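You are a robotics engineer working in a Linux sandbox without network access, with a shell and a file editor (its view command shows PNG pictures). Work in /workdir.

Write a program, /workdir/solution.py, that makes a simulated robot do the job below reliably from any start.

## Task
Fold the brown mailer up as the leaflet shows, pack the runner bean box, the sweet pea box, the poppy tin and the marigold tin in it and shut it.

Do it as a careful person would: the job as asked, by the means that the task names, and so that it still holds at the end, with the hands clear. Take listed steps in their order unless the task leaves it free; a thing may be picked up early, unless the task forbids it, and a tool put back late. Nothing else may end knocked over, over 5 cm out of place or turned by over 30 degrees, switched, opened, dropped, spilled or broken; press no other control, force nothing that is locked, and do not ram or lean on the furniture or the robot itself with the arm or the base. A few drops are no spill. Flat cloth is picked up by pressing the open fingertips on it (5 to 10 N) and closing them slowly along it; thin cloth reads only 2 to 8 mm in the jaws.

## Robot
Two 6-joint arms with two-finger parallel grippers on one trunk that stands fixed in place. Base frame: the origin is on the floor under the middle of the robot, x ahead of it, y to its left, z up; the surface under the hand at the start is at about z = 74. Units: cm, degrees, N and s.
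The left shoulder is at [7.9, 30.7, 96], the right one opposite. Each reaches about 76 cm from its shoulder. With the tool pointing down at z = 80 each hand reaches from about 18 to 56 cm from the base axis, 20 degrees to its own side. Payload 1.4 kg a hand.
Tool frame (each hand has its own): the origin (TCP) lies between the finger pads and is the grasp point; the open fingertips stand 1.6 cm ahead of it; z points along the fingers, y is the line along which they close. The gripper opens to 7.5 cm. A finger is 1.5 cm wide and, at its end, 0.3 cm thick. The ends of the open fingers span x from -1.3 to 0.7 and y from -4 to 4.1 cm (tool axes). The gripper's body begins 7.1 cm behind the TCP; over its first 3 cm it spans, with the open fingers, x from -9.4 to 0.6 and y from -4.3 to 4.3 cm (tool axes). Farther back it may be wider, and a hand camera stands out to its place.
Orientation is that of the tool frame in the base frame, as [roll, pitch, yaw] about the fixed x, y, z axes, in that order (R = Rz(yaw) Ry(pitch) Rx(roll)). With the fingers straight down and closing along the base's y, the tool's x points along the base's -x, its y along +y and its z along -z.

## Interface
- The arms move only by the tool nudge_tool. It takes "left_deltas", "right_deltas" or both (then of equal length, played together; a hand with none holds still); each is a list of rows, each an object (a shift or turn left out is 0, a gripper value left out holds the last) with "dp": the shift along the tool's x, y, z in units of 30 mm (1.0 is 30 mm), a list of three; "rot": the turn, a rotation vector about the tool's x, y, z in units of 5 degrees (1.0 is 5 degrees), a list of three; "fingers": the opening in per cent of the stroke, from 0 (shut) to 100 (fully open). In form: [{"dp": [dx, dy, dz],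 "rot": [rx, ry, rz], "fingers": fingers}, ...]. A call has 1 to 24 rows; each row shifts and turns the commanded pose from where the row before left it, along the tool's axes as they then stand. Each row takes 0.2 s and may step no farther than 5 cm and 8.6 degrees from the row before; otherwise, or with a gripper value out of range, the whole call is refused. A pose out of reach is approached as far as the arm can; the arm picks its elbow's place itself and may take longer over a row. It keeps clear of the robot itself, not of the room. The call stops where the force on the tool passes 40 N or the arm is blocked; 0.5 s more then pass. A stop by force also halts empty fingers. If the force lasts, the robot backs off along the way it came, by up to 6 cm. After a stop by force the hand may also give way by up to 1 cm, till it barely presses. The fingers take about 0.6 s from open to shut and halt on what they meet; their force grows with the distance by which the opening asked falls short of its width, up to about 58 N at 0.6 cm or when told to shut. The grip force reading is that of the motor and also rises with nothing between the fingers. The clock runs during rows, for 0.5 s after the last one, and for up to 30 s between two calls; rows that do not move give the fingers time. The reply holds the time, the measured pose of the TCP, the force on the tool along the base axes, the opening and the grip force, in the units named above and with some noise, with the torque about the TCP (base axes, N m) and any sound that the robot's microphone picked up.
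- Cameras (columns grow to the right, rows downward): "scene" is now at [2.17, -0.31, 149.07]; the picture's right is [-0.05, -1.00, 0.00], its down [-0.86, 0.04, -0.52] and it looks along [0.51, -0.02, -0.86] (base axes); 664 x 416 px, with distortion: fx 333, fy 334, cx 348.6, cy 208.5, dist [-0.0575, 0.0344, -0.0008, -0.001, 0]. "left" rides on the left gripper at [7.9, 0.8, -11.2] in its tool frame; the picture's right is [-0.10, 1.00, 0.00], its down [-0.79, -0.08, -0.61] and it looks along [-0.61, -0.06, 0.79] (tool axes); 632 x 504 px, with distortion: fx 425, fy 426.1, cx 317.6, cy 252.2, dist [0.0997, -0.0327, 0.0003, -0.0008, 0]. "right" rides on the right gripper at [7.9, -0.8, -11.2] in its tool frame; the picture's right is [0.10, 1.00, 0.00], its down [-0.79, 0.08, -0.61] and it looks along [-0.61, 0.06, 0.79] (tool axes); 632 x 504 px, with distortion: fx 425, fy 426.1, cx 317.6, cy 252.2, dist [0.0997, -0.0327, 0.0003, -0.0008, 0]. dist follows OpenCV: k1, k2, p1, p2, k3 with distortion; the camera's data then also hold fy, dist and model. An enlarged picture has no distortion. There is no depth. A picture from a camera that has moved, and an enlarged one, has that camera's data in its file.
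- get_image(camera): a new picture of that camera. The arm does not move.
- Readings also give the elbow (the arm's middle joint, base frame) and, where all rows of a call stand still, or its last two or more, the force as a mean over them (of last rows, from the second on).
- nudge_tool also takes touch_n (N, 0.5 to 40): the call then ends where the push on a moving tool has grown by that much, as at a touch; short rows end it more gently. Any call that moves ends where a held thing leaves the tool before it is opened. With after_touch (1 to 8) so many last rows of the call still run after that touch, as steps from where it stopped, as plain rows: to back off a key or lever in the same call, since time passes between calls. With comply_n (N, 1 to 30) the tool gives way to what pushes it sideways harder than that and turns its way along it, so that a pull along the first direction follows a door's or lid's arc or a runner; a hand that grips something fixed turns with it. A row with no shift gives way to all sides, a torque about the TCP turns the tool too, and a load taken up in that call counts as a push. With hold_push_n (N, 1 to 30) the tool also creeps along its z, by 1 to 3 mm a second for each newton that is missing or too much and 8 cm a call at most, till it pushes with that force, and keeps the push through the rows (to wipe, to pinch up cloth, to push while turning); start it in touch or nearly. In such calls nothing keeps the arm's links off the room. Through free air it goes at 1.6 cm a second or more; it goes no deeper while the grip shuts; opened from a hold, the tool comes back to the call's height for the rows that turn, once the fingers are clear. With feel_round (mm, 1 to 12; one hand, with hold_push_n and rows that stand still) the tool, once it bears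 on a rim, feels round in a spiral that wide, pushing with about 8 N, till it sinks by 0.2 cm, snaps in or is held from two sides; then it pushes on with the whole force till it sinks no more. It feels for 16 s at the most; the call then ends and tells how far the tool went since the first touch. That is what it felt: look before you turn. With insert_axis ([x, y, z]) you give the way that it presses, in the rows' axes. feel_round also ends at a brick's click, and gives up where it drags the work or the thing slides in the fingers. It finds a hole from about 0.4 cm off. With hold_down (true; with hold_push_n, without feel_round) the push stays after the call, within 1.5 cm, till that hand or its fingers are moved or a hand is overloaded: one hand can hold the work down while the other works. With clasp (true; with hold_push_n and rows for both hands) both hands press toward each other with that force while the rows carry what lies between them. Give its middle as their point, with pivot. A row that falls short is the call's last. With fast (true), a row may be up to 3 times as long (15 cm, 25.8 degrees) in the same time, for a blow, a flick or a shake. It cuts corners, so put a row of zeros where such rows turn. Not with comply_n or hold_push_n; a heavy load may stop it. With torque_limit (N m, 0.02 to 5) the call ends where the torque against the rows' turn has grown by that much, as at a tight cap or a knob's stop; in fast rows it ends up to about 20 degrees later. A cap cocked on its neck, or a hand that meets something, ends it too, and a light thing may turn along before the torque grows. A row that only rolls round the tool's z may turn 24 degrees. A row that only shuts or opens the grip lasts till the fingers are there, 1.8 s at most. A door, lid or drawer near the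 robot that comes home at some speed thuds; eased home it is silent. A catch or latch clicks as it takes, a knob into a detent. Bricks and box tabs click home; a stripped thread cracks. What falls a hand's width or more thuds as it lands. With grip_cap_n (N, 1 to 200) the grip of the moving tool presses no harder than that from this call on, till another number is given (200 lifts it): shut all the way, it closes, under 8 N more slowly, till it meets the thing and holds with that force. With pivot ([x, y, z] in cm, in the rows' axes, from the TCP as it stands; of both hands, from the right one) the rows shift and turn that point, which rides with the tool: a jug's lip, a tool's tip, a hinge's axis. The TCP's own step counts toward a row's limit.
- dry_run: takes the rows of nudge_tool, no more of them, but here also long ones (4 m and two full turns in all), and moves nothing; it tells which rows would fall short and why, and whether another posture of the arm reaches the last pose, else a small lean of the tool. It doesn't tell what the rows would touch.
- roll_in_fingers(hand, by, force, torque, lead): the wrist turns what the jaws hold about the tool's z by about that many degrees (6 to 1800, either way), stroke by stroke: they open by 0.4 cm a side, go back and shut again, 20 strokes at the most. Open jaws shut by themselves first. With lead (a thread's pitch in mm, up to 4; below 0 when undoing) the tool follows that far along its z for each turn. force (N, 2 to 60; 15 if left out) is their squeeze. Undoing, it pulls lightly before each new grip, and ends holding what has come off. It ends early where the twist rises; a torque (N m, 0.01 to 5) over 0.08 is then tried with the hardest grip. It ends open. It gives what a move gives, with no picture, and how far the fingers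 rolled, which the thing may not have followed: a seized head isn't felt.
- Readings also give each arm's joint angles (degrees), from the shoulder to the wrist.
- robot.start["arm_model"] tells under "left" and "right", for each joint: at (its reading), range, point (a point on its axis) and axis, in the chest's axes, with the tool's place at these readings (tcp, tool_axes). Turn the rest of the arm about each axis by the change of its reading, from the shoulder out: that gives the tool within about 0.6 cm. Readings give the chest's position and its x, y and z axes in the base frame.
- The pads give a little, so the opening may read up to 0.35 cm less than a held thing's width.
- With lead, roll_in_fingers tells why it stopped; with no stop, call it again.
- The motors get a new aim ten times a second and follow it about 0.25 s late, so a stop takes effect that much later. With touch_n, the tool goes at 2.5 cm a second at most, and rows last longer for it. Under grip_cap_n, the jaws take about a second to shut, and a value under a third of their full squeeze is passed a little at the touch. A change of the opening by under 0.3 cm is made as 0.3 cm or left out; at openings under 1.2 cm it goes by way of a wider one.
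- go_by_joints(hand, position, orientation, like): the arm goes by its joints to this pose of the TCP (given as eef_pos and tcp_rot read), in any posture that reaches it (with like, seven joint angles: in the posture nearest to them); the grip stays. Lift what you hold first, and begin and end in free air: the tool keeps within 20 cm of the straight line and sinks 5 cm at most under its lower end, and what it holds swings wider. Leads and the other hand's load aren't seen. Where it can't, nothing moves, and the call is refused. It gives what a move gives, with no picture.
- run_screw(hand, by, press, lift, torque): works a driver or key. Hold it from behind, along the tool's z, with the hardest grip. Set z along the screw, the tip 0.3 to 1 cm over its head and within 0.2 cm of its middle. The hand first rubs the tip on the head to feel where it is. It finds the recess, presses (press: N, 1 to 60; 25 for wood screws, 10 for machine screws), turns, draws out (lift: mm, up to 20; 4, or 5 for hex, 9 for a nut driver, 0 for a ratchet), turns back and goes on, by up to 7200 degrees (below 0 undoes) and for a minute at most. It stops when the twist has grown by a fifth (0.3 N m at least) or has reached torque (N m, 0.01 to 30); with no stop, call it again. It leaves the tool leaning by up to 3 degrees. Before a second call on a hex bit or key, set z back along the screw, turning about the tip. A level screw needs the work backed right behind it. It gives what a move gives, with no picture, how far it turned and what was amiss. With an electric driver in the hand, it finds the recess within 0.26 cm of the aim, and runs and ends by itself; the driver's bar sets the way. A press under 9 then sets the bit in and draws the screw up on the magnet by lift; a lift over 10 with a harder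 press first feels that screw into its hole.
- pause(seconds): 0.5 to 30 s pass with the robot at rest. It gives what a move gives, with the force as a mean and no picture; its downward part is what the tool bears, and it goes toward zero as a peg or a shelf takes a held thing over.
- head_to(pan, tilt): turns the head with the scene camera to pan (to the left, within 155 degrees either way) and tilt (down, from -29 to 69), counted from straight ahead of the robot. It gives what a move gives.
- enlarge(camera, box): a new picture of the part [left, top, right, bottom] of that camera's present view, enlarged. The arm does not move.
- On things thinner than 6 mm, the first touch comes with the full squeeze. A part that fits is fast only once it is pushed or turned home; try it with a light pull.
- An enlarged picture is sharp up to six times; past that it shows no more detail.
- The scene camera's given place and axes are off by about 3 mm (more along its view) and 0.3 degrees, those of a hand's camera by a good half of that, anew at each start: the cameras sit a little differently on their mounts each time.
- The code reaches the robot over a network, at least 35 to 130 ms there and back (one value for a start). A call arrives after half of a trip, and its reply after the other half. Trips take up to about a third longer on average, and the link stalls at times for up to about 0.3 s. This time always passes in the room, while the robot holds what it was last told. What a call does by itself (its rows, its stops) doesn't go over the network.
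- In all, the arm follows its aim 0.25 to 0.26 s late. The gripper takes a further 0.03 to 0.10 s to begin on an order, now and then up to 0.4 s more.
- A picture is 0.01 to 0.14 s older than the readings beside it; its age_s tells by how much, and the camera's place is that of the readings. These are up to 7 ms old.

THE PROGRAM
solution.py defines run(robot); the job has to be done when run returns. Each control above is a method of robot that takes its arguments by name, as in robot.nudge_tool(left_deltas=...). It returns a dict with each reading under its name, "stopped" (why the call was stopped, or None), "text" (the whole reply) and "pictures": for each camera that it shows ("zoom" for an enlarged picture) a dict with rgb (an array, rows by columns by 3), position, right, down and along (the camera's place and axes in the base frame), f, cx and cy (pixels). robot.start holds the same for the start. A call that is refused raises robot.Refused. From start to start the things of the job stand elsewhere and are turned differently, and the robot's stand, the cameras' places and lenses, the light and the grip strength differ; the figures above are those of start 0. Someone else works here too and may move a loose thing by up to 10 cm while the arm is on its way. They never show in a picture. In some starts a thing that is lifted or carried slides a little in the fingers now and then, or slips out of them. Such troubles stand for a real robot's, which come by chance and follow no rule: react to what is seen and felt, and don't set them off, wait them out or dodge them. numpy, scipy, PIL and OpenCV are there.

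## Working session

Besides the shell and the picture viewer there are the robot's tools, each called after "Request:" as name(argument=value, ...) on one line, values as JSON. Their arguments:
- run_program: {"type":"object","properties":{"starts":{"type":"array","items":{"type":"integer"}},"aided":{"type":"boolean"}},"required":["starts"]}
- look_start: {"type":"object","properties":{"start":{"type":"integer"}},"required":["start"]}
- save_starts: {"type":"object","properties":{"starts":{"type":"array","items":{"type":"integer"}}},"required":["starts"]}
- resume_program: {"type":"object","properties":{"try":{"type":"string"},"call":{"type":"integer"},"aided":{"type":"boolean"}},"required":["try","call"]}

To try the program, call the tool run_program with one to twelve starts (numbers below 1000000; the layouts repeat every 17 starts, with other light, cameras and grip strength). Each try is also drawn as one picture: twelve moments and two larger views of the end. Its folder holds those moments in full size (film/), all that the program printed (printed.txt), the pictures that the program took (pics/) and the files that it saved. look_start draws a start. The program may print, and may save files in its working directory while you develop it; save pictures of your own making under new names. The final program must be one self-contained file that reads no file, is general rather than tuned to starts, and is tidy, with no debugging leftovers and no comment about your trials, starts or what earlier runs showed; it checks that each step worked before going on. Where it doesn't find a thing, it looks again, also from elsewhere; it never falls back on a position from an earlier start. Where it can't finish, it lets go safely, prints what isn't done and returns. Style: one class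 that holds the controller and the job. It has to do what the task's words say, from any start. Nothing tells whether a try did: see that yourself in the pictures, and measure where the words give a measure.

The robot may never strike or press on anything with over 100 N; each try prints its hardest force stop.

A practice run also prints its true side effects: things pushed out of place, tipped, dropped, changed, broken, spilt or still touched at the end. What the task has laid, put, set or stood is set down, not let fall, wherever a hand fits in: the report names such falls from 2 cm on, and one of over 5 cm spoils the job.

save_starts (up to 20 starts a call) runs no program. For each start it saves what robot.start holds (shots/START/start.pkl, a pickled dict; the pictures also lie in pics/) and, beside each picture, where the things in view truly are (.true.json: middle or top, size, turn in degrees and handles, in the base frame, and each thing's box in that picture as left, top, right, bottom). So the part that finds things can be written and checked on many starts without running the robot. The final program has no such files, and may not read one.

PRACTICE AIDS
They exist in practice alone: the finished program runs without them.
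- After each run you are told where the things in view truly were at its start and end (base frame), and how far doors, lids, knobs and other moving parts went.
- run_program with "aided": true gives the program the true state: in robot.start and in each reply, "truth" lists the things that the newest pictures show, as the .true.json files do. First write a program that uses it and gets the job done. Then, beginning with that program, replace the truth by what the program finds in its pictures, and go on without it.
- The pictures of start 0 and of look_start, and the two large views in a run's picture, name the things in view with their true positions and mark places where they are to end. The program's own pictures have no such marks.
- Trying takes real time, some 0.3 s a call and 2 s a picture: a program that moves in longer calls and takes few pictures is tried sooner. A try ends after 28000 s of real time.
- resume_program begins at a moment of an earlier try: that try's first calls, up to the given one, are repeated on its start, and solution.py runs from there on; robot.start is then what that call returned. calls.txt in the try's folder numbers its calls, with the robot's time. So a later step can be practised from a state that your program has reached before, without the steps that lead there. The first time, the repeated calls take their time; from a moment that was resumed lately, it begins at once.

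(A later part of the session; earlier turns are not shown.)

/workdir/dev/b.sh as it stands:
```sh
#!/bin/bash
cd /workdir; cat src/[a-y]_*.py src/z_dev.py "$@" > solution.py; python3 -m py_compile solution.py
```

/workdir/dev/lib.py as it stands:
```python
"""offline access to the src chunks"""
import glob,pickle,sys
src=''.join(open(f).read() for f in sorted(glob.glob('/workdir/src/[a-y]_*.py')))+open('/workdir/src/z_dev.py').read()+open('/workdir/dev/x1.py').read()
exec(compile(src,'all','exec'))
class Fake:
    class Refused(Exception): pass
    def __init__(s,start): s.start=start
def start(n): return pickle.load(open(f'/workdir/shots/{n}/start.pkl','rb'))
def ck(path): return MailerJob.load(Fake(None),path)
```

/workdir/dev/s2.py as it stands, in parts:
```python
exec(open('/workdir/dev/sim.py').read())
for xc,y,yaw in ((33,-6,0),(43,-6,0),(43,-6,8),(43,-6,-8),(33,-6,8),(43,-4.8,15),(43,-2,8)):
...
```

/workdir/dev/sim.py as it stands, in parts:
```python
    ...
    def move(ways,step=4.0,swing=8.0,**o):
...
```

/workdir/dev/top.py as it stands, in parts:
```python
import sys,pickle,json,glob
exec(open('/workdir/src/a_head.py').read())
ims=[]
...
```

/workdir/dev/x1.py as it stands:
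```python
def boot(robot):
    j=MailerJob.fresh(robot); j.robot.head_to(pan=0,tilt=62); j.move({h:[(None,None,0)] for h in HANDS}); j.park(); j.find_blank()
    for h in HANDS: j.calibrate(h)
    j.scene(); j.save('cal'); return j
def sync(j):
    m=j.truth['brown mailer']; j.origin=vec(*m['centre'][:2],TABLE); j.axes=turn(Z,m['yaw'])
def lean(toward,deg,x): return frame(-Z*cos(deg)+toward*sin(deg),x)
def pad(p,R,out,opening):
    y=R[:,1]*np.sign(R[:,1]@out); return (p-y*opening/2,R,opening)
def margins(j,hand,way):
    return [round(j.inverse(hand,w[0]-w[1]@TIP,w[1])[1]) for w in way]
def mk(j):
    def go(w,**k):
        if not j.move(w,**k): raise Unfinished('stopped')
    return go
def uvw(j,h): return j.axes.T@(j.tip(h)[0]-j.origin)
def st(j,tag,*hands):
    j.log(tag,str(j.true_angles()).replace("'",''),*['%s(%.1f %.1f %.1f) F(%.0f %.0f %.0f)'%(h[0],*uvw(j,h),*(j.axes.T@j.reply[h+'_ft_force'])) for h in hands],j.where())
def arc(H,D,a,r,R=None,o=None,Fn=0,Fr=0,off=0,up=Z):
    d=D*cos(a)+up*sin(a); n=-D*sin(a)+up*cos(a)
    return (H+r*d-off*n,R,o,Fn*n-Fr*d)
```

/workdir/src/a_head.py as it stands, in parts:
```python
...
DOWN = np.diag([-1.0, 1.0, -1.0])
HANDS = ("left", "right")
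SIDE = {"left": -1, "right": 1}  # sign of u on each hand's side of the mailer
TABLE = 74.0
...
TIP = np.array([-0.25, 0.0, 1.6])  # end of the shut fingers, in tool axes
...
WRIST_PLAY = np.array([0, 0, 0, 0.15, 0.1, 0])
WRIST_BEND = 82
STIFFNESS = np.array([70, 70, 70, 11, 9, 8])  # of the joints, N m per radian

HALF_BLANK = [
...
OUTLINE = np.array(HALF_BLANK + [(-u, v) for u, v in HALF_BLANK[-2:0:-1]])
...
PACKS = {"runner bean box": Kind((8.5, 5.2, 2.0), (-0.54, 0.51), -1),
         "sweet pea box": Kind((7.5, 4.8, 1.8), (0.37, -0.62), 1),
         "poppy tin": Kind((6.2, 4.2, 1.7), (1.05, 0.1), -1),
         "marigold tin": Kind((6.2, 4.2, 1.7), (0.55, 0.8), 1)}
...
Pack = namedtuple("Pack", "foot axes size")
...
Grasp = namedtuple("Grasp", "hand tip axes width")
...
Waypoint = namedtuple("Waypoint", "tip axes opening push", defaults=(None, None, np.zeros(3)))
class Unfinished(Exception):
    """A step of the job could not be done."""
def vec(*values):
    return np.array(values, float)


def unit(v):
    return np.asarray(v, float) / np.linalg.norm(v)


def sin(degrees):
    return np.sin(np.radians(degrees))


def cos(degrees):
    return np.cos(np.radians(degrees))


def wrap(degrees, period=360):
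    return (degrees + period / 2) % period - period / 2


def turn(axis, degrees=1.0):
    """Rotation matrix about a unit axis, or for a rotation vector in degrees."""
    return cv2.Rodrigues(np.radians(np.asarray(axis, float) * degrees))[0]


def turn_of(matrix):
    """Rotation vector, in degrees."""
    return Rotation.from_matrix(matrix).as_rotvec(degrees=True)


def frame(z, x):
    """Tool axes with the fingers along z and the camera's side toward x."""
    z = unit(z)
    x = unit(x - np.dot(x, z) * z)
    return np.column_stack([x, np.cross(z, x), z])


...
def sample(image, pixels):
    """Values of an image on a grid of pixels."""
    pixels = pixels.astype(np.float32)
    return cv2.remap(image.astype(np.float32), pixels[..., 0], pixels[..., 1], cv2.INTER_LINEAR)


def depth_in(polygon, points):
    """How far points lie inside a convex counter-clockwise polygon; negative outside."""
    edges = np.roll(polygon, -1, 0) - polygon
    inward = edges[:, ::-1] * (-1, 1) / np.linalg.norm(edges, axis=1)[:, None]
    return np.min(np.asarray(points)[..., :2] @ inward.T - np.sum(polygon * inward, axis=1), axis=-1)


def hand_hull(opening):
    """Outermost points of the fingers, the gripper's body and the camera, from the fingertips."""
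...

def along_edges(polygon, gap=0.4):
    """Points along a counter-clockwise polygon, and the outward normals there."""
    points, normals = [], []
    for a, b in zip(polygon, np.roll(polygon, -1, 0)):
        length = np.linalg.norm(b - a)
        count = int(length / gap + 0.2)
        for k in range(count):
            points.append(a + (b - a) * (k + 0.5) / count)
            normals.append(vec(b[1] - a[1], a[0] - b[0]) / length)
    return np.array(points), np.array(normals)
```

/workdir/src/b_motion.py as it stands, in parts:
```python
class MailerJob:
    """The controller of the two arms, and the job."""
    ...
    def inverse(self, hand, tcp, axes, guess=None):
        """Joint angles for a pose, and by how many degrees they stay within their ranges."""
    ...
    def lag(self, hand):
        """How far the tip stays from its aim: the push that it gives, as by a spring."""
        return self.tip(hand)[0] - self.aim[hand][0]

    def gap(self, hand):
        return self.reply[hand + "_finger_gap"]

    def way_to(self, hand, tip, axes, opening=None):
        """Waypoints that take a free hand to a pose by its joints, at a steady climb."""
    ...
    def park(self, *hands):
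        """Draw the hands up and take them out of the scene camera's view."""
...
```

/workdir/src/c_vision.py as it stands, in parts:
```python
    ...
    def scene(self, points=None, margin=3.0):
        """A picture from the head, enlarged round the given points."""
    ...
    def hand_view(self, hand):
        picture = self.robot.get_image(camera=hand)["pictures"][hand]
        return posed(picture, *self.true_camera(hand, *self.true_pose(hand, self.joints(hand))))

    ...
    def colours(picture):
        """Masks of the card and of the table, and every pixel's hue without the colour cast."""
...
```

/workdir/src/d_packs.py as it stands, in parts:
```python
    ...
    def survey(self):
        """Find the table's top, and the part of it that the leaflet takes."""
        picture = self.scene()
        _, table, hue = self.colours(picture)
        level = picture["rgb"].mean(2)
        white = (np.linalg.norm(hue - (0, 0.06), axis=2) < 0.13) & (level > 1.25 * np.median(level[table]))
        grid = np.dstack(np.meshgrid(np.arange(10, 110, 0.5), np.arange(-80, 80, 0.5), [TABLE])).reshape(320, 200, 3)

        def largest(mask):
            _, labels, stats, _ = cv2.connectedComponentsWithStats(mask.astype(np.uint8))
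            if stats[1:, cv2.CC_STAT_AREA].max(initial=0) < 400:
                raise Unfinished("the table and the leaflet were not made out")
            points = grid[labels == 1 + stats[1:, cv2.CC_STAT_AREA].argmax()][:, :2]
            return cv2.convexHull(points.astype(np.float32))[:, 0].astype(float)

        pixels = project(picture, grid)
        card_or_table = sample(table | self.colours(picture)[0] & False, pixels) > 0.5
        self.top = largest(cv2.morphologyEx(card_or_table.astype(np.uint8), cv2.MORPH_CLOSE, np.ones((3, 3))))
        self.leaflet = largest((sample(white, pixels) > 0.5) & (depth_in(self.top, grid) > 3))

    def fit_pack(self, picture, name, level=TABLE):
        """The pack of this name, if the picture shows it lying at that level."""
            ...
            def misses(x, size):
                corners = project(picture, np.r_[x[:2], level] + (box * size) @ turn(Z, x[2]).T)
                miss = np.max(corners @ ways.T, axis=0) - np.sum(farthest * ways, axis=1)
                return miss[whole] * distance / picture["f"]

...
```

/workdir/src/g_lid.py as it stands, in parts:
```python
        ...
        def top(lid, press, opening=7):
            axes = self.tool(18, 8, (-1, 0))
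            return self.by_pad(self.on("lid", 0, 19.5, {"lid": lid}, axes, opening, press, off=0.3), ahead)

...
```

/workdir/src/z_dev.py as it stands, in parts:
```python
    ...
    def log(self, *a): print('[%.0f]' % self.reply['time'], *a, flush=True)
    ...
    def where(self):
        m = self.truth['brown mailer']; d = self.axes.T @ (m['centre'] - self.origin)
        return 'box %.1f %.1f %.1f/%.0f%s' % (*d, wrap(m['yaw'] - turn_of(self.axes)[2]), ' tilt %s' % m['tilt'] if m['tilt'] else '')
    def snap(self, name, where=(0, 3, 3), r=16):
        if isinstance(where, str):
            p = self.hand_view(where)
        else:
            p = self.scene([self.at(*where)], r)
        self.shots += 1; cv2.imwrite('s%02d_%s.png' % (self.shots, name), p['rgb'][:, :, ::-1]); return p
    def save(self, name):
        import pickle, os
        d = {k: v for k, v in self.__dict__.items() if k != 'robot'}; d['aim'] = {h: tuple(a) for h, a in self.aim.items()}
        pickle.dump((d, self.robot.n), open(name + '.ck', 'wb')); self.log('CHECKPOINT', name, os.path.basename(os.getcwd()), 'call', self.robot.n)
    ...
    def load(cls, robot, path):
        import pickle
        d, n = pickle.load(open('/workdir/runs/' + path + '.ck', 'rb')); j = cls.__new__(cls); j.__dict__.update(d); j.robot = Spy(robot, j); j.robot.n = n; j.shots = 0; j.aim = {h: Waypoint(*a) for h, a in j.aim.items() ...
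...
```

```bash
cd /workdir; python3 - <<'E'
s=open('src/d_packs.py').read()
s=s.replace('''        grid = np.dstack(np.meshgrid(np.arange(10, 110, 0.5), np.arange(-80, 80, 0.5), [TABLE])).reshape(320, 200, 3)
''','''        grid = np.dstack(np.meshgrid(np.arange(10, 110, 0.5), np.arange(-80, 80, 0.5), TABLE))
''')
s=s.replace('''        card_or_table = sample(table | self.colours(picture)[0] & False, pixels) > 0.5
        self.top = largest(cv2.morphologyEx(card_or_table.astype(np.uint8), cv2.MORPH_CLOSE, np.ones((3, 3))))
''','''        self.top = largest(cv2.morphologyEx(sample(table, pixels), cv2.MORPH_CLOSE, np.ones((3, 3))) > 0.5)
''')
s=s.replace('''(depth_in(self.top, grid) > 3))
''','''(depth_in(self.top, grid) > 3))
        self.middle = (self.top[:, 1].min() + self.top[:, 1].max()) / 4
''')
s=s.replace("(box * size) @ turn(Z, x[2]).T)","(box * size - box * 0.15) @ turn(Z, x[2]).T)")
s+='''
    def find_packs(self, names):
        """Look for packs on the table: where they were last seen, then all over it."""
        known = [self.packs.pop(name).foot for name in names if name in self.packs]
        (near, right), (_, left) = self.top.min(0), self.top.max(0)
        tiles = [vec(x, y, TABLE) for x in near + vec(12, 28, 44)
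                 for y in np.linspace(right + 14, left - 14, 5)]
        for place in known + tiles:
            missing = [name for name in names if name not in self.packs]
            if not missing:
                break
            picture = self.scene([place], 14)
            for name in missing:
                if pack := self.fit_pack(picture, name):
                    self.packs[name] = pack
        return all(name in self.packs for name in names)

    # ----- Handling the packs -----

    def reach(self, hand, tip, axes, guess=None, opening=0, elbow=45, holding=None):
        """Joint angles if the hand gets there with ease, clear of the stand and the things."""
        hull = tip + hand_hull(opening) @ axes.T
        if (hull[12:, 2].min() < TABLE + 1 or depth_in(self.leaflet, hull).max() > -2
                or np.any((hull[:, 0] < 18.5) & (hull[:, 2] < 94))):
            return None
        for name, pack in self.packs.items():
            beyond = np.abs((hull - pack.foot) @ pack.axes) - pack.size * (0.5, 0.5, 1)
            if name != holding and beyond.max(1).min() < 0.8:
                return None
        angles, margin = self.inverse(hand, tip - axes @ TIP, axes, guess)
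        return angles if margin > 7 and angles[2] > elbow else None

    def plan_grasp(self, name, leans, tilts=(0,)):
        """The plainest hold on a pack: the grasp, and by how much it is turned from its axes."""
        pack, plans = self.packs[name], []
        for hand, quarter, lean, twist, tilt, far in product(
                HANDS, range(4), leans, (0, -10, 10, -20, 20), tilts, (0, 1)):
            length, width = np.roll(pack.size[:2], quarter)
            if width * cos(twist) + min(length, 4) * sin(abs(twist)) < 6.5 and (len(leans) > 1 or quarter % 2 == 0):
                cost = (abs(lean - 30) / 12 + abs(twist) / 6 + abs(tilt) / 3 + 2 * (quarter % 2) + far
                        + np.clip(pack.foot[1] * SIDE[hand] / 4, 0, 9))
                plans.append((cost, hand, quarter, lean, twist, tilt, far * (length / 2 - 1.6), width))
        for _, hand, quarter, lean, twist, tilt, back, width in sorted(plans):
            if len(leans) == 1 and back:
                continue
            axes = turn(X, tilt) @ turn(Y, -lean) @ DOWN
            low = (hand_hull(width)[:4] @ axes.T)[:, 2].min()
            grasp = Grasp(hand, vec(-back, 0, 0.25 - low), axes, width)
            heading = pack.axes @ turn(Z, 90 * quarter + twist)
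            tip, axes = pack.foot + heading @ grasp.tip, heading @ grasp.axes
            if all(self.reach(hand, place, axes, None, 7.5, 25, name) is not None
                   for place in (tip, self.hover(tip, axes))):
                self.plan = (hand[0], quarter, lean, twist, tilt, round(back, 1))
                return grasp, 90 * quarter + twist
        return None

    @staticmethod
    def hover(tip, axes):
        return tip - 4 * axes[:, 2] + 1.2 * Z
'''
open('src/d_packs.py','w').write(s)
E
cat >> dev/sim.py <<'E'
def layout(s):
    """job with the true layout of a start"""
    import json
    st_=start(s); j=MailerJob(Fake(st_)); p=st_['pictures']['scene']
    T={t['name']:t for t in json.load(open(glob.glob(f'/workdir/shots/{s}/pics/*scene*.true.json')[0]))['things']}
    lf={0:77,1:78,2:68,3:59,4:67.5,5:74,6:78,7:73,8:73,9:68,10:67,11:83,12:62,13:57.5,14:73,15:67.5,16:72}
    j.scene=lambda *a: p
    try: j.survey()
    except Unfinished: print('survey failed',s)
    for k in PACKS:
        if k in T: j.packs[k]=Pack(vec(*T[k]['centre'][:2],TABLE),turn(Z,T[k]['yaw']),vec(*PACKS[k].size))
    if s==11: j.packs['runner bean box']=Pack(vec(73.7,17.8,TABLE),turn(Z,-89),vec(8.5,5.2,2))
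    m=T['brown mailer']; j.origin=vec(*m['centre'][:2],TABLE); j.axes=turn(Z,m['yaw']); return j
E
cat > /tmp/a.py <<'E'
exec(open('/workdir/dev/sim.py').read())
import time
for s in range(17):
    j=layout(s); out=''; t0=time.time()
    for k in j.packs:
        a=j.plan_grasp(k,(30,)); pa=j.plan if a else None
        b=j.plan_grasp(k,(-30,-15,0,15,30,42),(0,-8,8,-14,14)); out+=' | %s %s %s'%(k[0],'P' if a else '-',j.plan if b else None)
    print(s,'%.0f..%.0f'%(j.top[:,0].min(),j.leaflet[:,0].min()),out.replace("'",'').replace(',',''),round(time.time()-t0,1))
E
python3 /tmp/a.py
```

```text
0 27..76  | r P (l 2 30 0 0 np.float64(0.0)) | s P (l 2 30 0 0 np.float64(0.0)) | p P (r 0 30 0 0 np.float64(0.0)) | m P (r 2 30 0 0 np.float64(0.0)) 0.1
1 28..78  | r P (l 2 30 0 0 np.float64(0.0)) | s P (l 2 30 0 0 np.float64(0.0)) | p P (r 2 30 0 0 np.float64(0.0)) | m P (r 0 42 0 0 np.float64(0.0)) 0.2
2 20..64  | r P (l 2 30 0 0 np.float64(0.0)) | s P (l 2 30 0 0 np.float64(0.0)) | p P (r 2 30 0 0 np.float64(0.0)) | m P (r 2 30 0 0 np.float64(0.0)) 0.1
3 20..68  | r P (l 2 30 0 0 np.float64(0.0)) | s - (l 2 -30 0 0 np.float64(0.0)) | p P (r 0 30 0 0 np.float64(0.0)) | m P (r 0 0 0 0 np.float64(0.0)) 0.2
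4 20..68  | r P (l 2 30 0 0 np.float64(0.0)) | s - (l 0 -15 0 0 np.float64(0.0)) | p P (r 2 30 0 0 np.float64(0.0)) | m P (r 0 15 0 0 np.float64(0.0)) 0.2
5 23..72  | r P (l 2 30 0 0 np.float64(0.0)) | s P (l 2 15 0 0 np.float64(0.0)) | p P (r 0 30 0 0 np.float64(0.0)) | m P (r 0 30 0 0 np.float64(0.0)) 0.1
6 27..78  | r P (l 0 30 0 0 np.float64(0.0)) | s P (l 0 30 0 0 np.float64(0.0)) | p P (r 2 30 0 0 np.float64(0.0)) | m P (r 0 30 0 0 np.float64(0.0)) 0.1
survey failed 7Traceback (most recent call last):
  File "/tmp/a.py", line 6, in <module>
    a=j.plan_grasp(k,(30,)); pa=j.plan if a else None
  File "all", line 760, in plan_grasp
  File "all", line 760, in <genexpr>
  File "all", line 732, in reach
  File "all", line 179, in depth_in
    axis = normalize_axis_tuple(axis, a.ndim, allow_duplicate=True)
    axis = tuple(normalize_axis_index(ax, ndim, argname) for ax in axis)
    axis = tuple(normalize_axis_index(ax, ndim, argname) for ax in axis)
                 ~~~~~~~~~~~~~~~~~~~~^^^^^^^^^^^^^^^^^^^
numpy.exceptions.AxisError: axis 0 is out of bounds for array of dimension 0
```

```bash
cd /workdir; python3 - <<'E'
s=open('dev/sim.py').read()
s=s.replace('''    j.scene=lambda *a: p
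    try: j.survey()
    except Unfinished: print('survey failed',s)
''','''    x0=[27,28,18,9.5,18,24,28,23,23,18,17,33,12,8,23,18,22][s]; y0=[-62,-47,-67,-56,-52,-52,-62,-66,-63,-61,-52,-67,-51,-52,-68,-52,-52][s]
    rect=lambda a,b,c,d: np.array([(a,c),(b,c),(b,d),(a,d)],float)
    j.top=rect(max(x0,18.5),x0+70,y0,y0+119); j.leaflet=rect(x0+50,x0+67,y0+35,y0+84); j.middle=(y0+59.5)/2
''')
open('dev/sim.py','w').write(s)
E
cat >> /tmp/a.py <<'E'
for s in range(17):
    p=start(s)['pictures']['scene']; _,table,hue=j.colours(p); j.scene=lambda *a:p
    try: j.survey(); print(s,j.top.min(0),j.top.max(0),j.leaflet.min(0),j.leaflet.max(0))
    except Unfinished: print(s,'fail'); cv2.imwrite('pics/a.png',np.hstack([p['rgb'][:,:,::-1],np.dstack([table*255]*3).astype(np.uint8)]))
E
python3 /tmp/a.py | sed 's/np.float64//g'
```

```text
0 27..77  | r P (l 2 30 0 0 (0.0)) | s P (l 2 30 0 0 (0.0)) | p P (r 0 30 0 0 (0.0)) | m P (r 2 30 0 0 (0.0)) 0.1
1 28..78  | r P (l 2 30 0 0 (0.0)) | s P (l 2 30 0 0 (0.0)) | p P (r 2 30 0 0 (0.0)) | m P (r 0 42 0 0 (0.0)) 0.2
2 18..68  | r P (l 2 30 0 0 (0.0)) | s P (l 2 30 0 0 (0.0)) | p P (r 2 30 0 0 (0.0)) | m P (r 2 30 0 0 (0.0)) 0.1
3 18..60  | r P (l 2 30 0 0 (0.0)) | s - (l 2 -30 0 0 (0.0)) | p P (r 0 30 0 0 (0.0)) | m P (r 0 0 0 0 (0.0)) 0.2
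4 18..68  | r P (l 2 30 0 0 (0.0)) | s - (l 0 -15 0 0 (0.0)) | p P (r 2 30 0 0 (0.0)) | m P (r 0 15 0 0 (0.0)) 0.2
5 24..74  | r P (l 2 30 0 0 (0.0)) | s P (l 2 15 0 0 (0.0)) | p P (r 0 30 0 0 (0.0)) | m P (r 0 30 0 0 (0.0)) 0.1
6 28..78  | r P (l 0 30 0 0 (0.0)) | s P (l 0 30 0 0 (0.0)) | p P (r 2 30 0 0 (0.0)) | m P (r 0 30 0 0 (0.0)) 0.1
7 23..73  | r P (l 0 30 0 0 (0.0)) | s P (l 2 30 0 0 (0.0)) | p P (r 2 30 0 0 (0.0)) | m P (r 2 30 0 0 (0.0)) 0.1
8 23..73  | r P (l 0 30 0 0 (0.0)) | s P (l 0 30 0 0 (0.0)) | p P (r 2 30 0 0 (0.0)) | m P (r 0 30 0 0 (0.0)) 0.1
9 18..68  | r P (l 0 15 0 0 (0.0)) | s P (l 2 30 0 0 (0.0)) | p P (r 2 30 0 0 (0.0)) | m P (r 0 30 0 0 (0.0)) 0.1
10 18..67  | r P (l 2 30 0 0 (0.0)) | s P (l 2 30 0 0 (0.0)) | p P (r 2 30 0 0 (0.0)) | m P (r 2 30 0 0 (0.0)) 0.1
11 33..83  | s P (l 2 30 0 0 (0.0)) | p P (r 2 30 0 0 (1.5)) | m P (r 0 30 0 0 (0.0)) | r - None 4.5
12 18..62  | r - None | s P (l 0 30 0 0 (0.0)) | p P (r 2 30 0 0 (0.0)) | m P (r 0 30 0 0 (0.0)) 0.2
13 18..58  | r P (l 2 30 0 0 (0.0)) | s - (l 2 0 0 0 (0.0)) | p P (r 0 30 0 0 (0.0)) | m - (r 2 -30 0 0 (0.0)) 0.2
14 23..73  | r P (l 0 30 0 0 (0.0)) | s P (l 0 30 0 0 (0.0)) | p P (r 2 30 0 0 (0.0)) | m P (r 0 15 0 0 (0.0)) 0.1
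15 18..68  | r P (l 0 30 0 0 (0.0)) | s P (l 0 30 0 0 (0.0)) | p P (r 2 30 0 0 (0.0)) | m P (r 0 30 -10 0 (0.0)) 0.2
16 22..72  | r P (l 0 30 0 0 (0.0)) | s P (l 2 30 0 0 (0.0)) | p P (r 0 30 0 0 (0.0)) | m - (r 1 30 0 0 (0.0)) 0.1
0 [ 27.  -38.5] [97.5 57.5] [ 76.5 -26.5] [94.  21.5]
1 [ 27.5 -47.5] [97.5 30.5] [ 77.5 -10.5] [93.  21.5]
2 [ 19.5 -67.5] [88.5 52.5] [ 64.5 -29. ] [84.5 19.5]
3 [ 19.5 -56. ] [77.  62.5] [ 67.5 -12.5] [73.5 21.5]
4 [ 19.5 -48.5] [88.5 67. ] [68. 10.] [83.5 32. ]
5 [ 23.  -52.5] [93.5 67. ] [ 72.  -22.5] [90. 26.]
6 [ 27.  -62.5] [97.5 57. ] [ 77.5 -27. ] [93.  12.5]
7 fail
8 [ 23. -63.] [93.5 56. ] [ 67.5 -23. ] [89.  12.5]
9 fail
10 fail
11 fail
12 [ 27.5 -13. ] [84.5 67.5] [72.5 -6. ] [79.5 25.5]
13 fail
14 [ 23.  -47.5] [93.5 52. ] [ 73. -33.] [90. 15.]
15 [19.5 -3.5] [88.  67.5] [67.5  8. ] [82.5 35.5]
16 [22.5 -4.5] [93. 68.] [71.5  5.5] [87.5 33. ]
```

```bash
cd /workdir; cat > dev/e31.py <<'E'
def run(robot):
    j=MailerJob.load(robot,'056_start11/cal'); j.packs={}; j.survey(); t0=j.robot.n
    j.log(j.find_packs(list(PACKS)),j.robot.n-t0,{k:(p.foot,turn_of(p.axes)[2].round()) for k,p in j.packs.items()})
    n='runner bean box'; h='left'
    def show(tag):
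        j.snap(tag,(0,0,0),40) if 0 else None
        t=j.truth[n]; j.log(tag,t['centre'],t['yaw'],t['tilt'],j.robot.n-t['when'],j.tip(h)[0].round(1),j.lag(h).round(1),j.reply['left_joint angles'],j.reply['left_ft_force'])
    p=j.packs[n]; d=unit((p.foot-j.chain[h]['point'][0])*(1,1,0))
    R=frame(d*sin(48)-Z*cos(48),-d)
    c=p.foot+vec(-1.2,2.6,2.0+.6)
    j.go({h:j.way_to(h,c+4*Z-4*d,R,0)+[(c+1*Z,R)]}); show('above')
    j.go({h:[(c,R,0,-3*Z)]}); show('press')
    for k in (2,4,7,10):
        j.go({h:[(c-k*d,R,0,-3*Z)]},step=1); j.scene([p.foot],12); show('drag')
    j.go({h:[(c-10*d+4*Z,R)]}); j.park(); j.scene(); show('end')
E
dev/b.sh dev/x1.py dev/e31.py
```

```text
(no output)
```

Request:
resume_program(try="056_start11", call=41, aided=true)

```text
start 11: the program ran to its end; ended at 72 s after 29 calls; force stops 0; side effects: none; picture: runs/057_start11/film.png
truly, at the start (base frame, cm): brown mailer middle [55.2, -15.1, 74.1], turned 109.0 degrees; brown mailer inside top [54.8, -15.3, 74.3], turned 109.0 degrees; sweet pea box middle [40.6, 11.4, 74.9], turned 163.0 degrees; poppy tin middle [64.3, -47.7, 74.8], turned 128.0 degrees; marigold tin middle [50.9, -40.0, 74.8], turned -94.0 degrees; brown mailer right lid wing middle [35.4, -10.3, 74.1], turned to 0.0 degrees (shut 90.0, open 0.0); brown mailer right back ear middle [43.2, -6.3, 74.1], turned to 0.0 degrees (shut 90.0, open 0.0); brown mailer right inner wall middle [48.8, 3.2, 74.1], turned to 0.0 degrees (shut 90.0, open 0.0); brown mailer right wall top middle [49.8, 0.2, 74.1], turned to 0.0 degrees (shut 90.0, open 0.0); brown mailer right outer wall middle [50.9, -2.9, 74.1], turned to -0.0 degrees (shut 90.0, open 0.0); brown mailer lid middle [39.1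, -20.7, 74.1], turned to -0.0 degrees (shut 90.0, open 0.0); brown mailer tuck flap middle [31.6, -23.3, 74.1], turned to -0.0 degrees (shut 90.0, open 0.0); brown mailer back wall middle [47.1, -17.9, 74.1], turned to -0.0 degrees (shut 90.0, open 0.0); brown mailer right front ear middle [59.1, -0.8, 74.1], turned to -0.0 degrees (shut 90.0, open 0.0); brown mailer left lid wing middle [42.7, -31.2, 74.1], turned to 0.0 degrees (shut 90.0, open 0.0); brown mailer left back ear middle [51.2, -29.5, 74.1], turned to 0.0 degrees (shut 90.0, open 0.0)
truly, at the end (base frame, cm): brown mailer middle [55.2, -15.1, 74.1], turned 109.0 degrees; runner bean box middle [73.7, 17.8, 75.0], turned -89.0 degrees; brown mailer inside top [54.8, -15.3, 74.3], turned 109.0 degrees; sweet pea box middle [40.6, 11.4, 74.9], turned 163.0 degrees; poppy tin middle [64.3, -47.7, 74.8], turned 128.0 degrees; marigold tin middle [50.9, -40.0, 74.8], turned -94.0 degrees; brown mailer left lid wing middle [42.7, -31.2, 74.1], turned to 0.0 degrees (shut 90.0, open 0.0); brown mailer tuck flap middle [31.6, -23.3, 74.1], turned to -0.0 degrees (shut 90.0, open 0.0); brown mailer lid middle [39.1, -20.7, 74.1], turned to -0.0 degrees (shut 90.0, open 0.0); brown mailer left back ear middle [51.2, -29.5, 74.1], turned to 0.0 degrees (shut 90.0, open 0.0); drain plate middle [49.0, 76.5, 74.9], turned -90.0 degrees
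truly, parts that move: brown mailer right lid wing turns from 90 (shut) to 0 (open) degrees: 0 at the start, 0 to 0 on the way, 0 at the end; brown mailer right back ear turns from 90 (shut) to 0 (open) degrees: 0 at the start, 0 to 0 on the way, 0 at the end; brown mailer right inner wall turns from 90 (shut) to 0 (open) degrees: 0 at the start, 0 to 0 on the way, 0 at the end; brown mailer right wall top turns from 90 (shut) to 0 (open) degrees: 0 at the start, 0 to 0 on the way, 0 at the end; brown mailer right outer wall turns from 90 (shut) to 0 (open) degrees: -0 at the start, -0 to -0 on the way, -0 at the end; brown mailer lid turns from 90 (shut) to 0 (open) degrees: -0 at the start, -0 to -0 on the way, -0 at the end; brown mailer tuck flap turns from 90 (shut) to 0 (open) degrees: -0 at the start, -0 to -0 on the way, -0 at the end; brown mailer back wall turns from 90 (shut) to 0 (open) degrees: -0 at the start, -0 to -0 on the way, -0 at the end
[55] True 14 {'marigold tin': (array([ 50.85, -40.1 ,  74.  ]), np.float64(86.0)), 'sweet pea box': (array([40.86, 11.34, 74.  ]), np.float64(-18.0)), 'poppy tin': (array([ 64.2 , -47.92,  74.  ]), np.float64(128.0)), 'runner bean box': (array([74.05, 17.68, 74.  ]), np.float64(90.0))}
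[61] above [73.7, 17.8, 75.0] -89.0 0 0 [72.9 20.4 77.9] [0.1 0.2 0.3] [6.9, 71.0, 0.0, 47.7, 13.6, 85.9, -1.4] [-8.5, 1.8, 1.5]
[62] press [73.7, 17.8, 75.0] -89.0 0 0 [72.7 20.4 76.5] [-0.1  0.2 -0.1] [6.9, 72.4, 0.0, 47.6, 13.0, 85.9, -1.4] [1.3, 0.3, 2.9]
[63] drag [73.7, 17.8, 75.0] -89.0 0 0 [69.9 20.8 74.7] [-0.9  0.2 -1.9] [6.9, 67.3, 0.0, 61.5, 6.1, 85.9, -1.4] [2.1, -0.2, 2.2]
[64] drag [73.7, 17.8, 75.0] -89.0 0 0 [68.2 21.1 74.7] [-0.7  0.1 -1.9] [6.9, 62.8, 0.0, 70.9, 0.8, 85.9, -1.4] [5.9, -1.3, 0.1]
[65] drag [73.7, 17.8, 75.0] -89.0 0 0 [65.1 21.7 74.7] [-0.9  0.2 -1.9] [6.6, 56.6, 0.0, 83.7, -5.4, 85.8, -1.5] [3.5, -0.9, -0.1]
[67] drag [73.7, 17.8, 75.0] -89.0 0 0 [61.9 22.2 74.6] [-1.1  0.2 -2. ] [6.5, 51.2, 0.0, 94.6, -10.2, 85.7, -1.6] [0.2, 0.5, 0.8]
[72] end [73.7, 17.8, 75.0] -89.0 0 0 [26.1 50.1 95.8] [ 0.1  0.1 -0.2] [-40.4, 10.1, 0.0, 94.6, 76.1, 88.3, -39.0] [3.5, 2.4, 2.2]
```

```bash
cd /workdir; cat > /tmp/a.py <<'E'
exec(open('/workdir/dev/sim.py').read())
j=layout(11); h='left'; p=j.packs['runner bean box']
edge=vec(76.3,21.0,76); d=unit((edge-j.chain[h]['point'][0])*(1,1,0))
for lean in (45,48,51,54,57,60,64):
    out=''
    for roll in (0,20,35,50,70,90):
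        R=frame(d*sin(lean)-Z*cos(lean),-d)@turn(Z,roll)
        H=hand_hull(0)@R.T; low=H[[0,1,6,7]]; k=low[:,2].argmin()
        tip=edge+0.8*R[:,2]-low[k]
        q,m=j.inverse(h,tip-R@TIP,R)
        out+=' | %3.0f m%3.0f z%4.1f'%(q[2],m,(tip+H)[12:,2].min()-TABLE)
    print(lean,out)
E
python3 /tmp/a.py
```

```text
45  |   1 m-32 z 3.2 |   1 m-31 z 3.2 |   1 m-28 z 3.8 |   1 m-23 z 4.8 |   1 m-15 z 4.9 |  12 m -1 z 4.8
48  |   1 m-23 z 2.4 |   1 m-21 z 2.5 |   1 m-19 z 3.0 |   1 m-14 z 4.1 |  20 m -3 z 4.5 |  32 m 30 z 4.3
51  |   1 m-13 z 1.7 |   1 m-11 z 1.7 |   1 m -7 z 2.3 |  18 m -2 z 3.4 |  30 m 28 z 4.0 |  41 m 31 z 3.9
54  |  14 m -1 z 0.9 |  14 m -0 z 0.9 |  25 m 23 z 1.5 |  32 m 30 z 2.6 |  40 m 36 z 3.6 |  47 m 31 z 3.4
57  |  34 m 32 z 0.1 |  35 m 33 z 0.1 |  37 m 35 z 0.7 |  41 m 37 z 1.9 |  46 m 38 z 3.1 |  52 m 31 z 2.9
60  |  43 m 38 z-0.7 |  43 m 39 z-0.7 |  45 m 39 z-0.0 |  47 m 39 z 1.2 |  51 m 39 z 2.7 |  55 m 31 z 2.5
64  |  51 m 41 z-1.7 |  51 m 41 z-1.7 |  52 m 40 z-1.0 |  53 m 40 z 0.2 |  56 m 40 z 2.1 |  58 m 30 z 1.9
```

```bash
cd /workdir; python3 - <<'E'
s=open('src/d_packs.py').read()
s=s[:s.index('    def plan_grasp(')]
s+='''    def holds_at(self, grasp, foot, heading, name):
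        """The waypoint at which a grasp holds a pack that lies there; None if out of reach."""
        point = Waypoint(foot + heading @ grasp.tip, heading @ grasp.axes)
        free = all(self.reach(grasp.hand, tip, point.axes, None, 7.5, 35, name) is not None
                   for tip in (point.tip, hover(point)))
        return point if free else None

    def plan_grasp(self, name, pack, for_packing):
        """The plainest grasp of a pack, and its heading in the pack's axes."""
        plans = []
        for hand, quarter, lean, twist, tilt, near_end in product(
                HANDS, range(4), (-30, -15, 0, 15, 30, 42), (0, -12, 12), (0, -9, 9), (False, True)):
            length, width = np.roll(pack.size[:2], quarter)
            plain = lean == 30 and not (quarter % 2 or tilt or near_end) and pack.size[2] < 3
            if width + abs(twist) / 12 < 6.5 and (plain or not for_packing):
                cost = (abs(lean - 30) / 12 + abs(twist) / 5 + abs(tilt) / 3 + 2 * (quarter % 2) + near_end
                        + np.clip(pack.foot[1] * SIDE[hand] / 4, 0, 9))
                back = length / 2 - 1.6 if near_end else 0.5
                plans.append((cost, hand, 90 * quarter + twist, lean, tilt, back, width))
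        for _, hand, heading, lean, tilt, back, width in sorted(plans):
            axes = turn(X, tilt) @ turn(Y, -lean) @ DOWN
            lowest = np.min(hand_hull(width)[:12] @ axes[2])
            grasp = Grasp(hand, vec(-back, 0, 0.15 * pack.size[2] - lowest), axes, width)
            if self.holds_at(grasp, pack.foot, pack.axes @ turn(Z, heading), name):
                self.plan = (hand[0], heading, lean, tilt, round(back, 1))
                return grasp, heading
        return None

    def take(self, name, grasp, heading):
        """Look at a pack from close by and grip it. False if it is not where it was, or not held."""
        hand, pack = grasp.hand, self.packs[name]
        point = self.holds_at(grasp, pack.foot, pack.axes @ turn(Z, heading), name)
        if not self.move({hand: self.way_to(hand, hover(point) + 6 * Z, point.axes, 7.5)
                          + [(hover(point), None)] * 2}):
            return False
        seen = self.fit_pack(self.hand_view(hand), name)
        if seen is None or np.any(seen.size != pack.size):
            self.log("not seen", name, self.miss)
            return False
        spin = wrap(turn_of(pack.axes.T @ seen.axes)[2], 180)
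        self.log("take", name, self.plan, (seen.foot - pack.foot)[:2].round(1), round(spin))
        if np.linalg.norm(seen.foot - pack.foot) > 2 or abs(spin) > 10:
            return False
        axes = pack.axes @ turn(Z, heading + spin)
        point = Waypoint(seen.foot + axes @ grasp.tip, axes @ grasp.axes)
        if not self.move({hand: [(hover(point), point.axes), point]}, step=1.5, touch_n=18):
            return False
        self.move({hand: [(None, None, 0)]}, grip_cap_n=GENTLE_GRIP)
        self.log("gap", self.gap(hand), self.reply[hand + "_gripper_force"], self.lag(hand).round(1))
        return self.holding(grasp)

    def holding(self, grasp):
        return abs(self.gap(grasp.hand) - grasp.width) < 0.6

    def set_down(self, grasp, way):
        """Carry the held pack along the waypoints, and let go of it. False if it was lost."""
        hand, last = grasp.hand, way[-1]
        carried = (self.move({hand: way[:-1]}, step=3, swing=7, carrying=True) and self.holding(grasp)
                   and self.move({hand: [last, last._replace(push=-2 * Z)]}, step=1, carrying=True))
        held = carried and self.holding(grasp)
        self.log("set down", carried, self.gap(hand), self.lag(hand).round(1))
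        if self.holding(grasp) and not carried:
            raise Unfinished("the hand was stopped with a pack in it")
        wide = grasp.width + 1.1
        self.move({hand: [self.aim[hand]._replace(opening=wide)] * 3}, grip_cap_n=200)
        return held

    def draw_back(self, hand, distance=9):
        tip, axes = self.aim[hand][:2]
        self.move({hand: [(tip + distance * unit(Z - axes[:, 2]), None)]}, step=3)

    def rake(self, name):
        """Hook a finger over a far pack's far edge and draw it nearer."""
        pack = self.packs[name]
        hand = HANDS[int(pack.foot[1] < 0)]
        away = unit((pack.foot - self.chain[hand]["point"][0]) * (1, 1, 0))
        local = pack.axes.T @ away
        edge = np.sign(local) * (pack.size / 2) * np.where(np.abs(local) > 0.7, 1, -0.7)
        edge = pack.foot + pack.axes @ edge + pack.size[2] * Z
        for lean, roll in product((30, 40, 50, 58), (1, -1)):
            axes = frame(sin(lean) * away - cos(lean) * Z, roll * np.cross(Z, away))
            tip = edge + axes[:, 2] + 0.4 * Z
            if self.reach(hand, tip + Z, axes, None, 0, 33, name) is not None:
                self.log("rake", lean, roll)
                if self.move({hand: self.way_to(hand, tip + 5 * (Z - away), axes, 0) + [(tip + 1.2 * Z, None)]}):
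                    self.move({hand: [(tip - k * away, None, 0, -1.5 * Z) for k in (0, 8)]}, step=1)
                return self.draw_back(hand, 6)
        raise Unfinished(f"the {name} is out of reach")

    def in_the_way(self, name):
        pack = self.packs[name]
        return abs(pack.foot[1] - self.middle) < 36 or not self.plan_grasp(name, pack, True)

    def spare_place(self, name, grasp, heading):
        """Where, beside the work, this grasp can lay a pack so that it is easily taken again."""
        pack, shoulder = self.packs[name], self.chain[grasp.hand]["point"][0]
        blank = self.origin + along_edges(OUTLINE, 1.0)[0] @ self.axes[:, :2].T
        places = []
        for x, aside in product(range(30, 62, 2), range(37, 52, 2)):
            foot = vec(x, self.middle - SIDE[grasp.hand] * aside, TABLE)
            others = [np.linalg.norm(foot - other.foot) - 12.5 for other in self.packs.values() if other is not pack]
            room = min(np.linalg.norm(blank - foot, axis=1).min() - 7, depth_in(self.top, foot) - 6, *others)
            if room > 0:
                cost = abs(x - 44) / 4 - min(aside, 43) / 2 - min(room, 3)
                places.append((cost, np.degrees(np.arctan2(*(foot - shoulder)[1::-1])), tuple(foot)))
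        for (_, bearing, foot), swing in product(sorted(places), (0, -30, 30, -60, 60, -90, 90)):
            axes = turn(Z, bearing + swing)
            laid = Pack(vec(*foot), axes @ turn(Z, -90 * round(heading / 90)), pack.size)
            point = self.holds_at(grasp, laid.foot, axes, name)
            if point and (pack.size[2] > 3 or self.plan_grasp(name, laid, True)):
                return laid, point
        raise Unfinished(f"there is no room for the {name}")

    def clear_table(self):
        """Lay the packs beside the work, ready to be taken."""
        for _ in range(12):
            self.park()
            if not self.find_packs(PACKS):
                raise Unfinished("not all the packs were found")
            waiting = [name for name in PACKS if self.in_the_way(name)]
            if not waiting:
                return
            plans = {name: self.plan_grasp(name, self.packs[name], False) for name in waiting}
            name = max(waiting, key=lambda n: (bool(plans[n]), abs(self.packs[n].foot[1])))
            if not plans[name]:
                self.rake(name)
                continue
            grasp, heading = self.plan_grasp(name, self.packs[name], False)
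            laid, point = self.spare_place(name, grasp, heading)
            self.log("stage", name, self.packs[name].foot[:2].round(), laid.foot[:2])
            if self.take(name, grasp, heading):
                hand, lift = grasp.hand, 3.2 * Z
                self.move({hand: [(self.aim[hand].tip + lift, None)]}, step=1.5, carrying=True)
                self.set_down(grasp, self.way_to(hand, point.tip + lift, point.axes) + [point])
                self.packs[name] = laid
            self.move({grasp.hand: [(None, None, 7.5)] * 2}, grip_cap_n=200)
            self.draw_back(grasp.hand)
        raise Unfinished("the packs could not be laid aside")
'''
open('src/d_packs.py','w').write(s)
s=open('src/a_head.py').read()
s=s.replace('''def along_edges(''','''def hover(point):
    """Where the fingertips wait, a little short of a waypoint."""
    return point.tip - 4 * point.axes[:, 2] + 1.2 * Z


def along_edges(''')
s=s.replace("WRIST_BEND = 82\n","WRIST_BEND = 82\nGENTLE_GRIP = 9  # N\n")
open('src/a_head.py','w').write(s)
E
cat > dev/e32.py <<'E'
def packs(j):
    j.log(*['%s %s/%.0f%s'%(k[:3],np.round(t['centre'],1),t['yaw'],' tilt %d'%t['tilt'] if t['tilt'] else '') for k,t in j.truth.items() if k in PACKS],j.where())
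def run(robot):
    j=boot(robot); j.survey(); j.log('table',j.top.min(0),j.top.max(0),'leaflet',j.leaflet.min(0),j.leaflet.max(0))
    j.clear_table(); packs(j); j.scene(); j.save('clear')
E
dev/b.sh dev/x1.py dev/e32.py
cat > /tmp/a.py <<'E'
exec(open('/workdir/dev/sim.py').read())
import time
for s in range(17):
    j=layout(s); out=''; t0=time.time()
    for _ in range(4):
        w=[k for k in j.packs if j.in_the_way(k) and j.plan_grasp(k,j.packs[k],False)]
        if not w: break
        k=max(w,key=lambda n:abs(j.packs[n].foot[1])); g,hd=j.plan_grasp(k,j.packs[k],False); pl=j.plan
        try: laid,pt=j.spare_place(k,g,hd)
        except Unfinished as e: out+=' '+str(e); break
        j.packs[k]=laid; out+=' | %s %s -> %s/%.0f'%(k[0],pl,laid.foot[:2].round(),turn_of(laid.axes)[2])
    print(s,out.replace("'",'').replace(',',''),[k[0] for k in j.packs if j.in_the_way(k)],round(time.time()-t0,1))
E
python3 /tmp/a.py | sed 's/np.float64//g'
```

```text
0  | r (l 180 30 0 0.5) -> [46. 48.]/-156 [] 0.1
1  | p (r 180 30 0 0.5) -> [ 44. -37.]/170 | m (r 0 42 0 0.5) -> [ 60. -37.]/-7 [] 0.2
2  | r (l 180 30 0 0.5) -> [44. 39.]/-166 | m (r 180 30 0 0.5) -> [ 50. -55.]/151 | s (l 180 30 0 0.5) -> [60. 39.]/-170 [] 0.2
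3  | m (r 0 0 0 0.5) -> [ 44. -45.]/-22 | s (l 180 -30 0 0.5) -> [44. 49.]/116 | r (l 180 30 0 0.5) -> [60. 45.]/-165 | p (r 0 30 0 0.5) -> [ 60. -45.]/-16 [] 0.4
4  | s (l 0 -15 0 0.5) -> [34. 55.]/41 | p (r 180 30 0 0.5) -> [ 44. -41.]/163 | m (r 0 15 0 0.5) -> [ 60. -41.]/-12 [] 0.3
5  | p (r 0 30 0 0.5) -> [ 44. -41.]/-16 | m (r 0 30 0 0.5) -> [ 60. -41.]/-12 [] 0.2
6  | m (r 0 30 0 0.5) -> [ 44. -52.]/-30 | s (l 0 30 0 0.5) -> [44. 42.]/17 | r (l 0 30 0 0.5) -> [58. 48.]/19 [] 0.2
7  | m (r 180 30 0 0.5) -> [ 52. -54.]/152 | s (l 180 30 0 0.5) -> [44. 40.]/-166 | r (l 0 30 0 0.5) -> [60. 40.]/10 [] 0.2
8  | r (l 0 30 0 0.5) -> [44. 45.]/22 [] 0.1
9  | p (r 180 30 0 0.5) -> [ 44. -52.]/150 | m (r 0 30 0 0.5) -> [ 30. -44.]/-90 | s (l 180 30 0 0.5) -> [44. 48.]/-154 [] 0.2
10  | r (l 180 30 0 0.5) -> [44. 55.]/-147 | p (r 180 30 0 0.5) -> [ 44. -41.]/164 | m (r 180 30 0 0.5) -> [ 60. -41.]/168 [] 0.3
11  | s (l 180 30 0 0.5) -> [44. 39.]/-166 ['r'] 4.0
12  | s (l 0 30 0 0.5) -> [44. 47.]/24 | p (r 180 30 0 0.5) -> [ 44. -41.]/164 | m (r 0 30 0 0.5) -> [ 60. -41.]/-11 ['r'] 0.3
13  | s (l 180 0 0 0.5) -> [30. 55.]/-104 | m (r 180 -30 0 0.5) -> [ 44. -41.]/74 | p (r 0 30 0 0.5) -> [ 60. -41.]/-12 [] 0.7
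14  | m (r 0 15 0 0.5) -> [ 58. -47.]/-18 | s (l 0 30 0 0.5) -> [44. 39.]/13 | r (l 0 30 0 0.5) -> [60. 39.]/9 [] 0.5
15  | p (r 180 30 0 0.5) -> [ 44. -41.]/164 | m (r 270 30 0 0.5) -> [ 60. -41.]/48 [] 0.3
16  | s (l 180 30 0 0.5) -> [44. 47.]/-156 | r (l 0 30 0 0.5) -> [58. 55.]/25 | p (r 0 30 0 0.5) -> [ 44. -41.]/-17 | m (r 90 30 0 0.5) -> [ 60. -41.]/-132 [] 0.4
```

```bash
cd /workdir; sed -i 's|cost = abs(x - 44) / 4 - min(aside, 43) / 2 - min(room, 3)|cost = abs(x - 39) / 4 - min(aside, 43) / 2 - min(room, 1.5)|' src/d_packs.py; dev/b.sh dev/x1.py dev/e32.py
```

```text
(no output)
```

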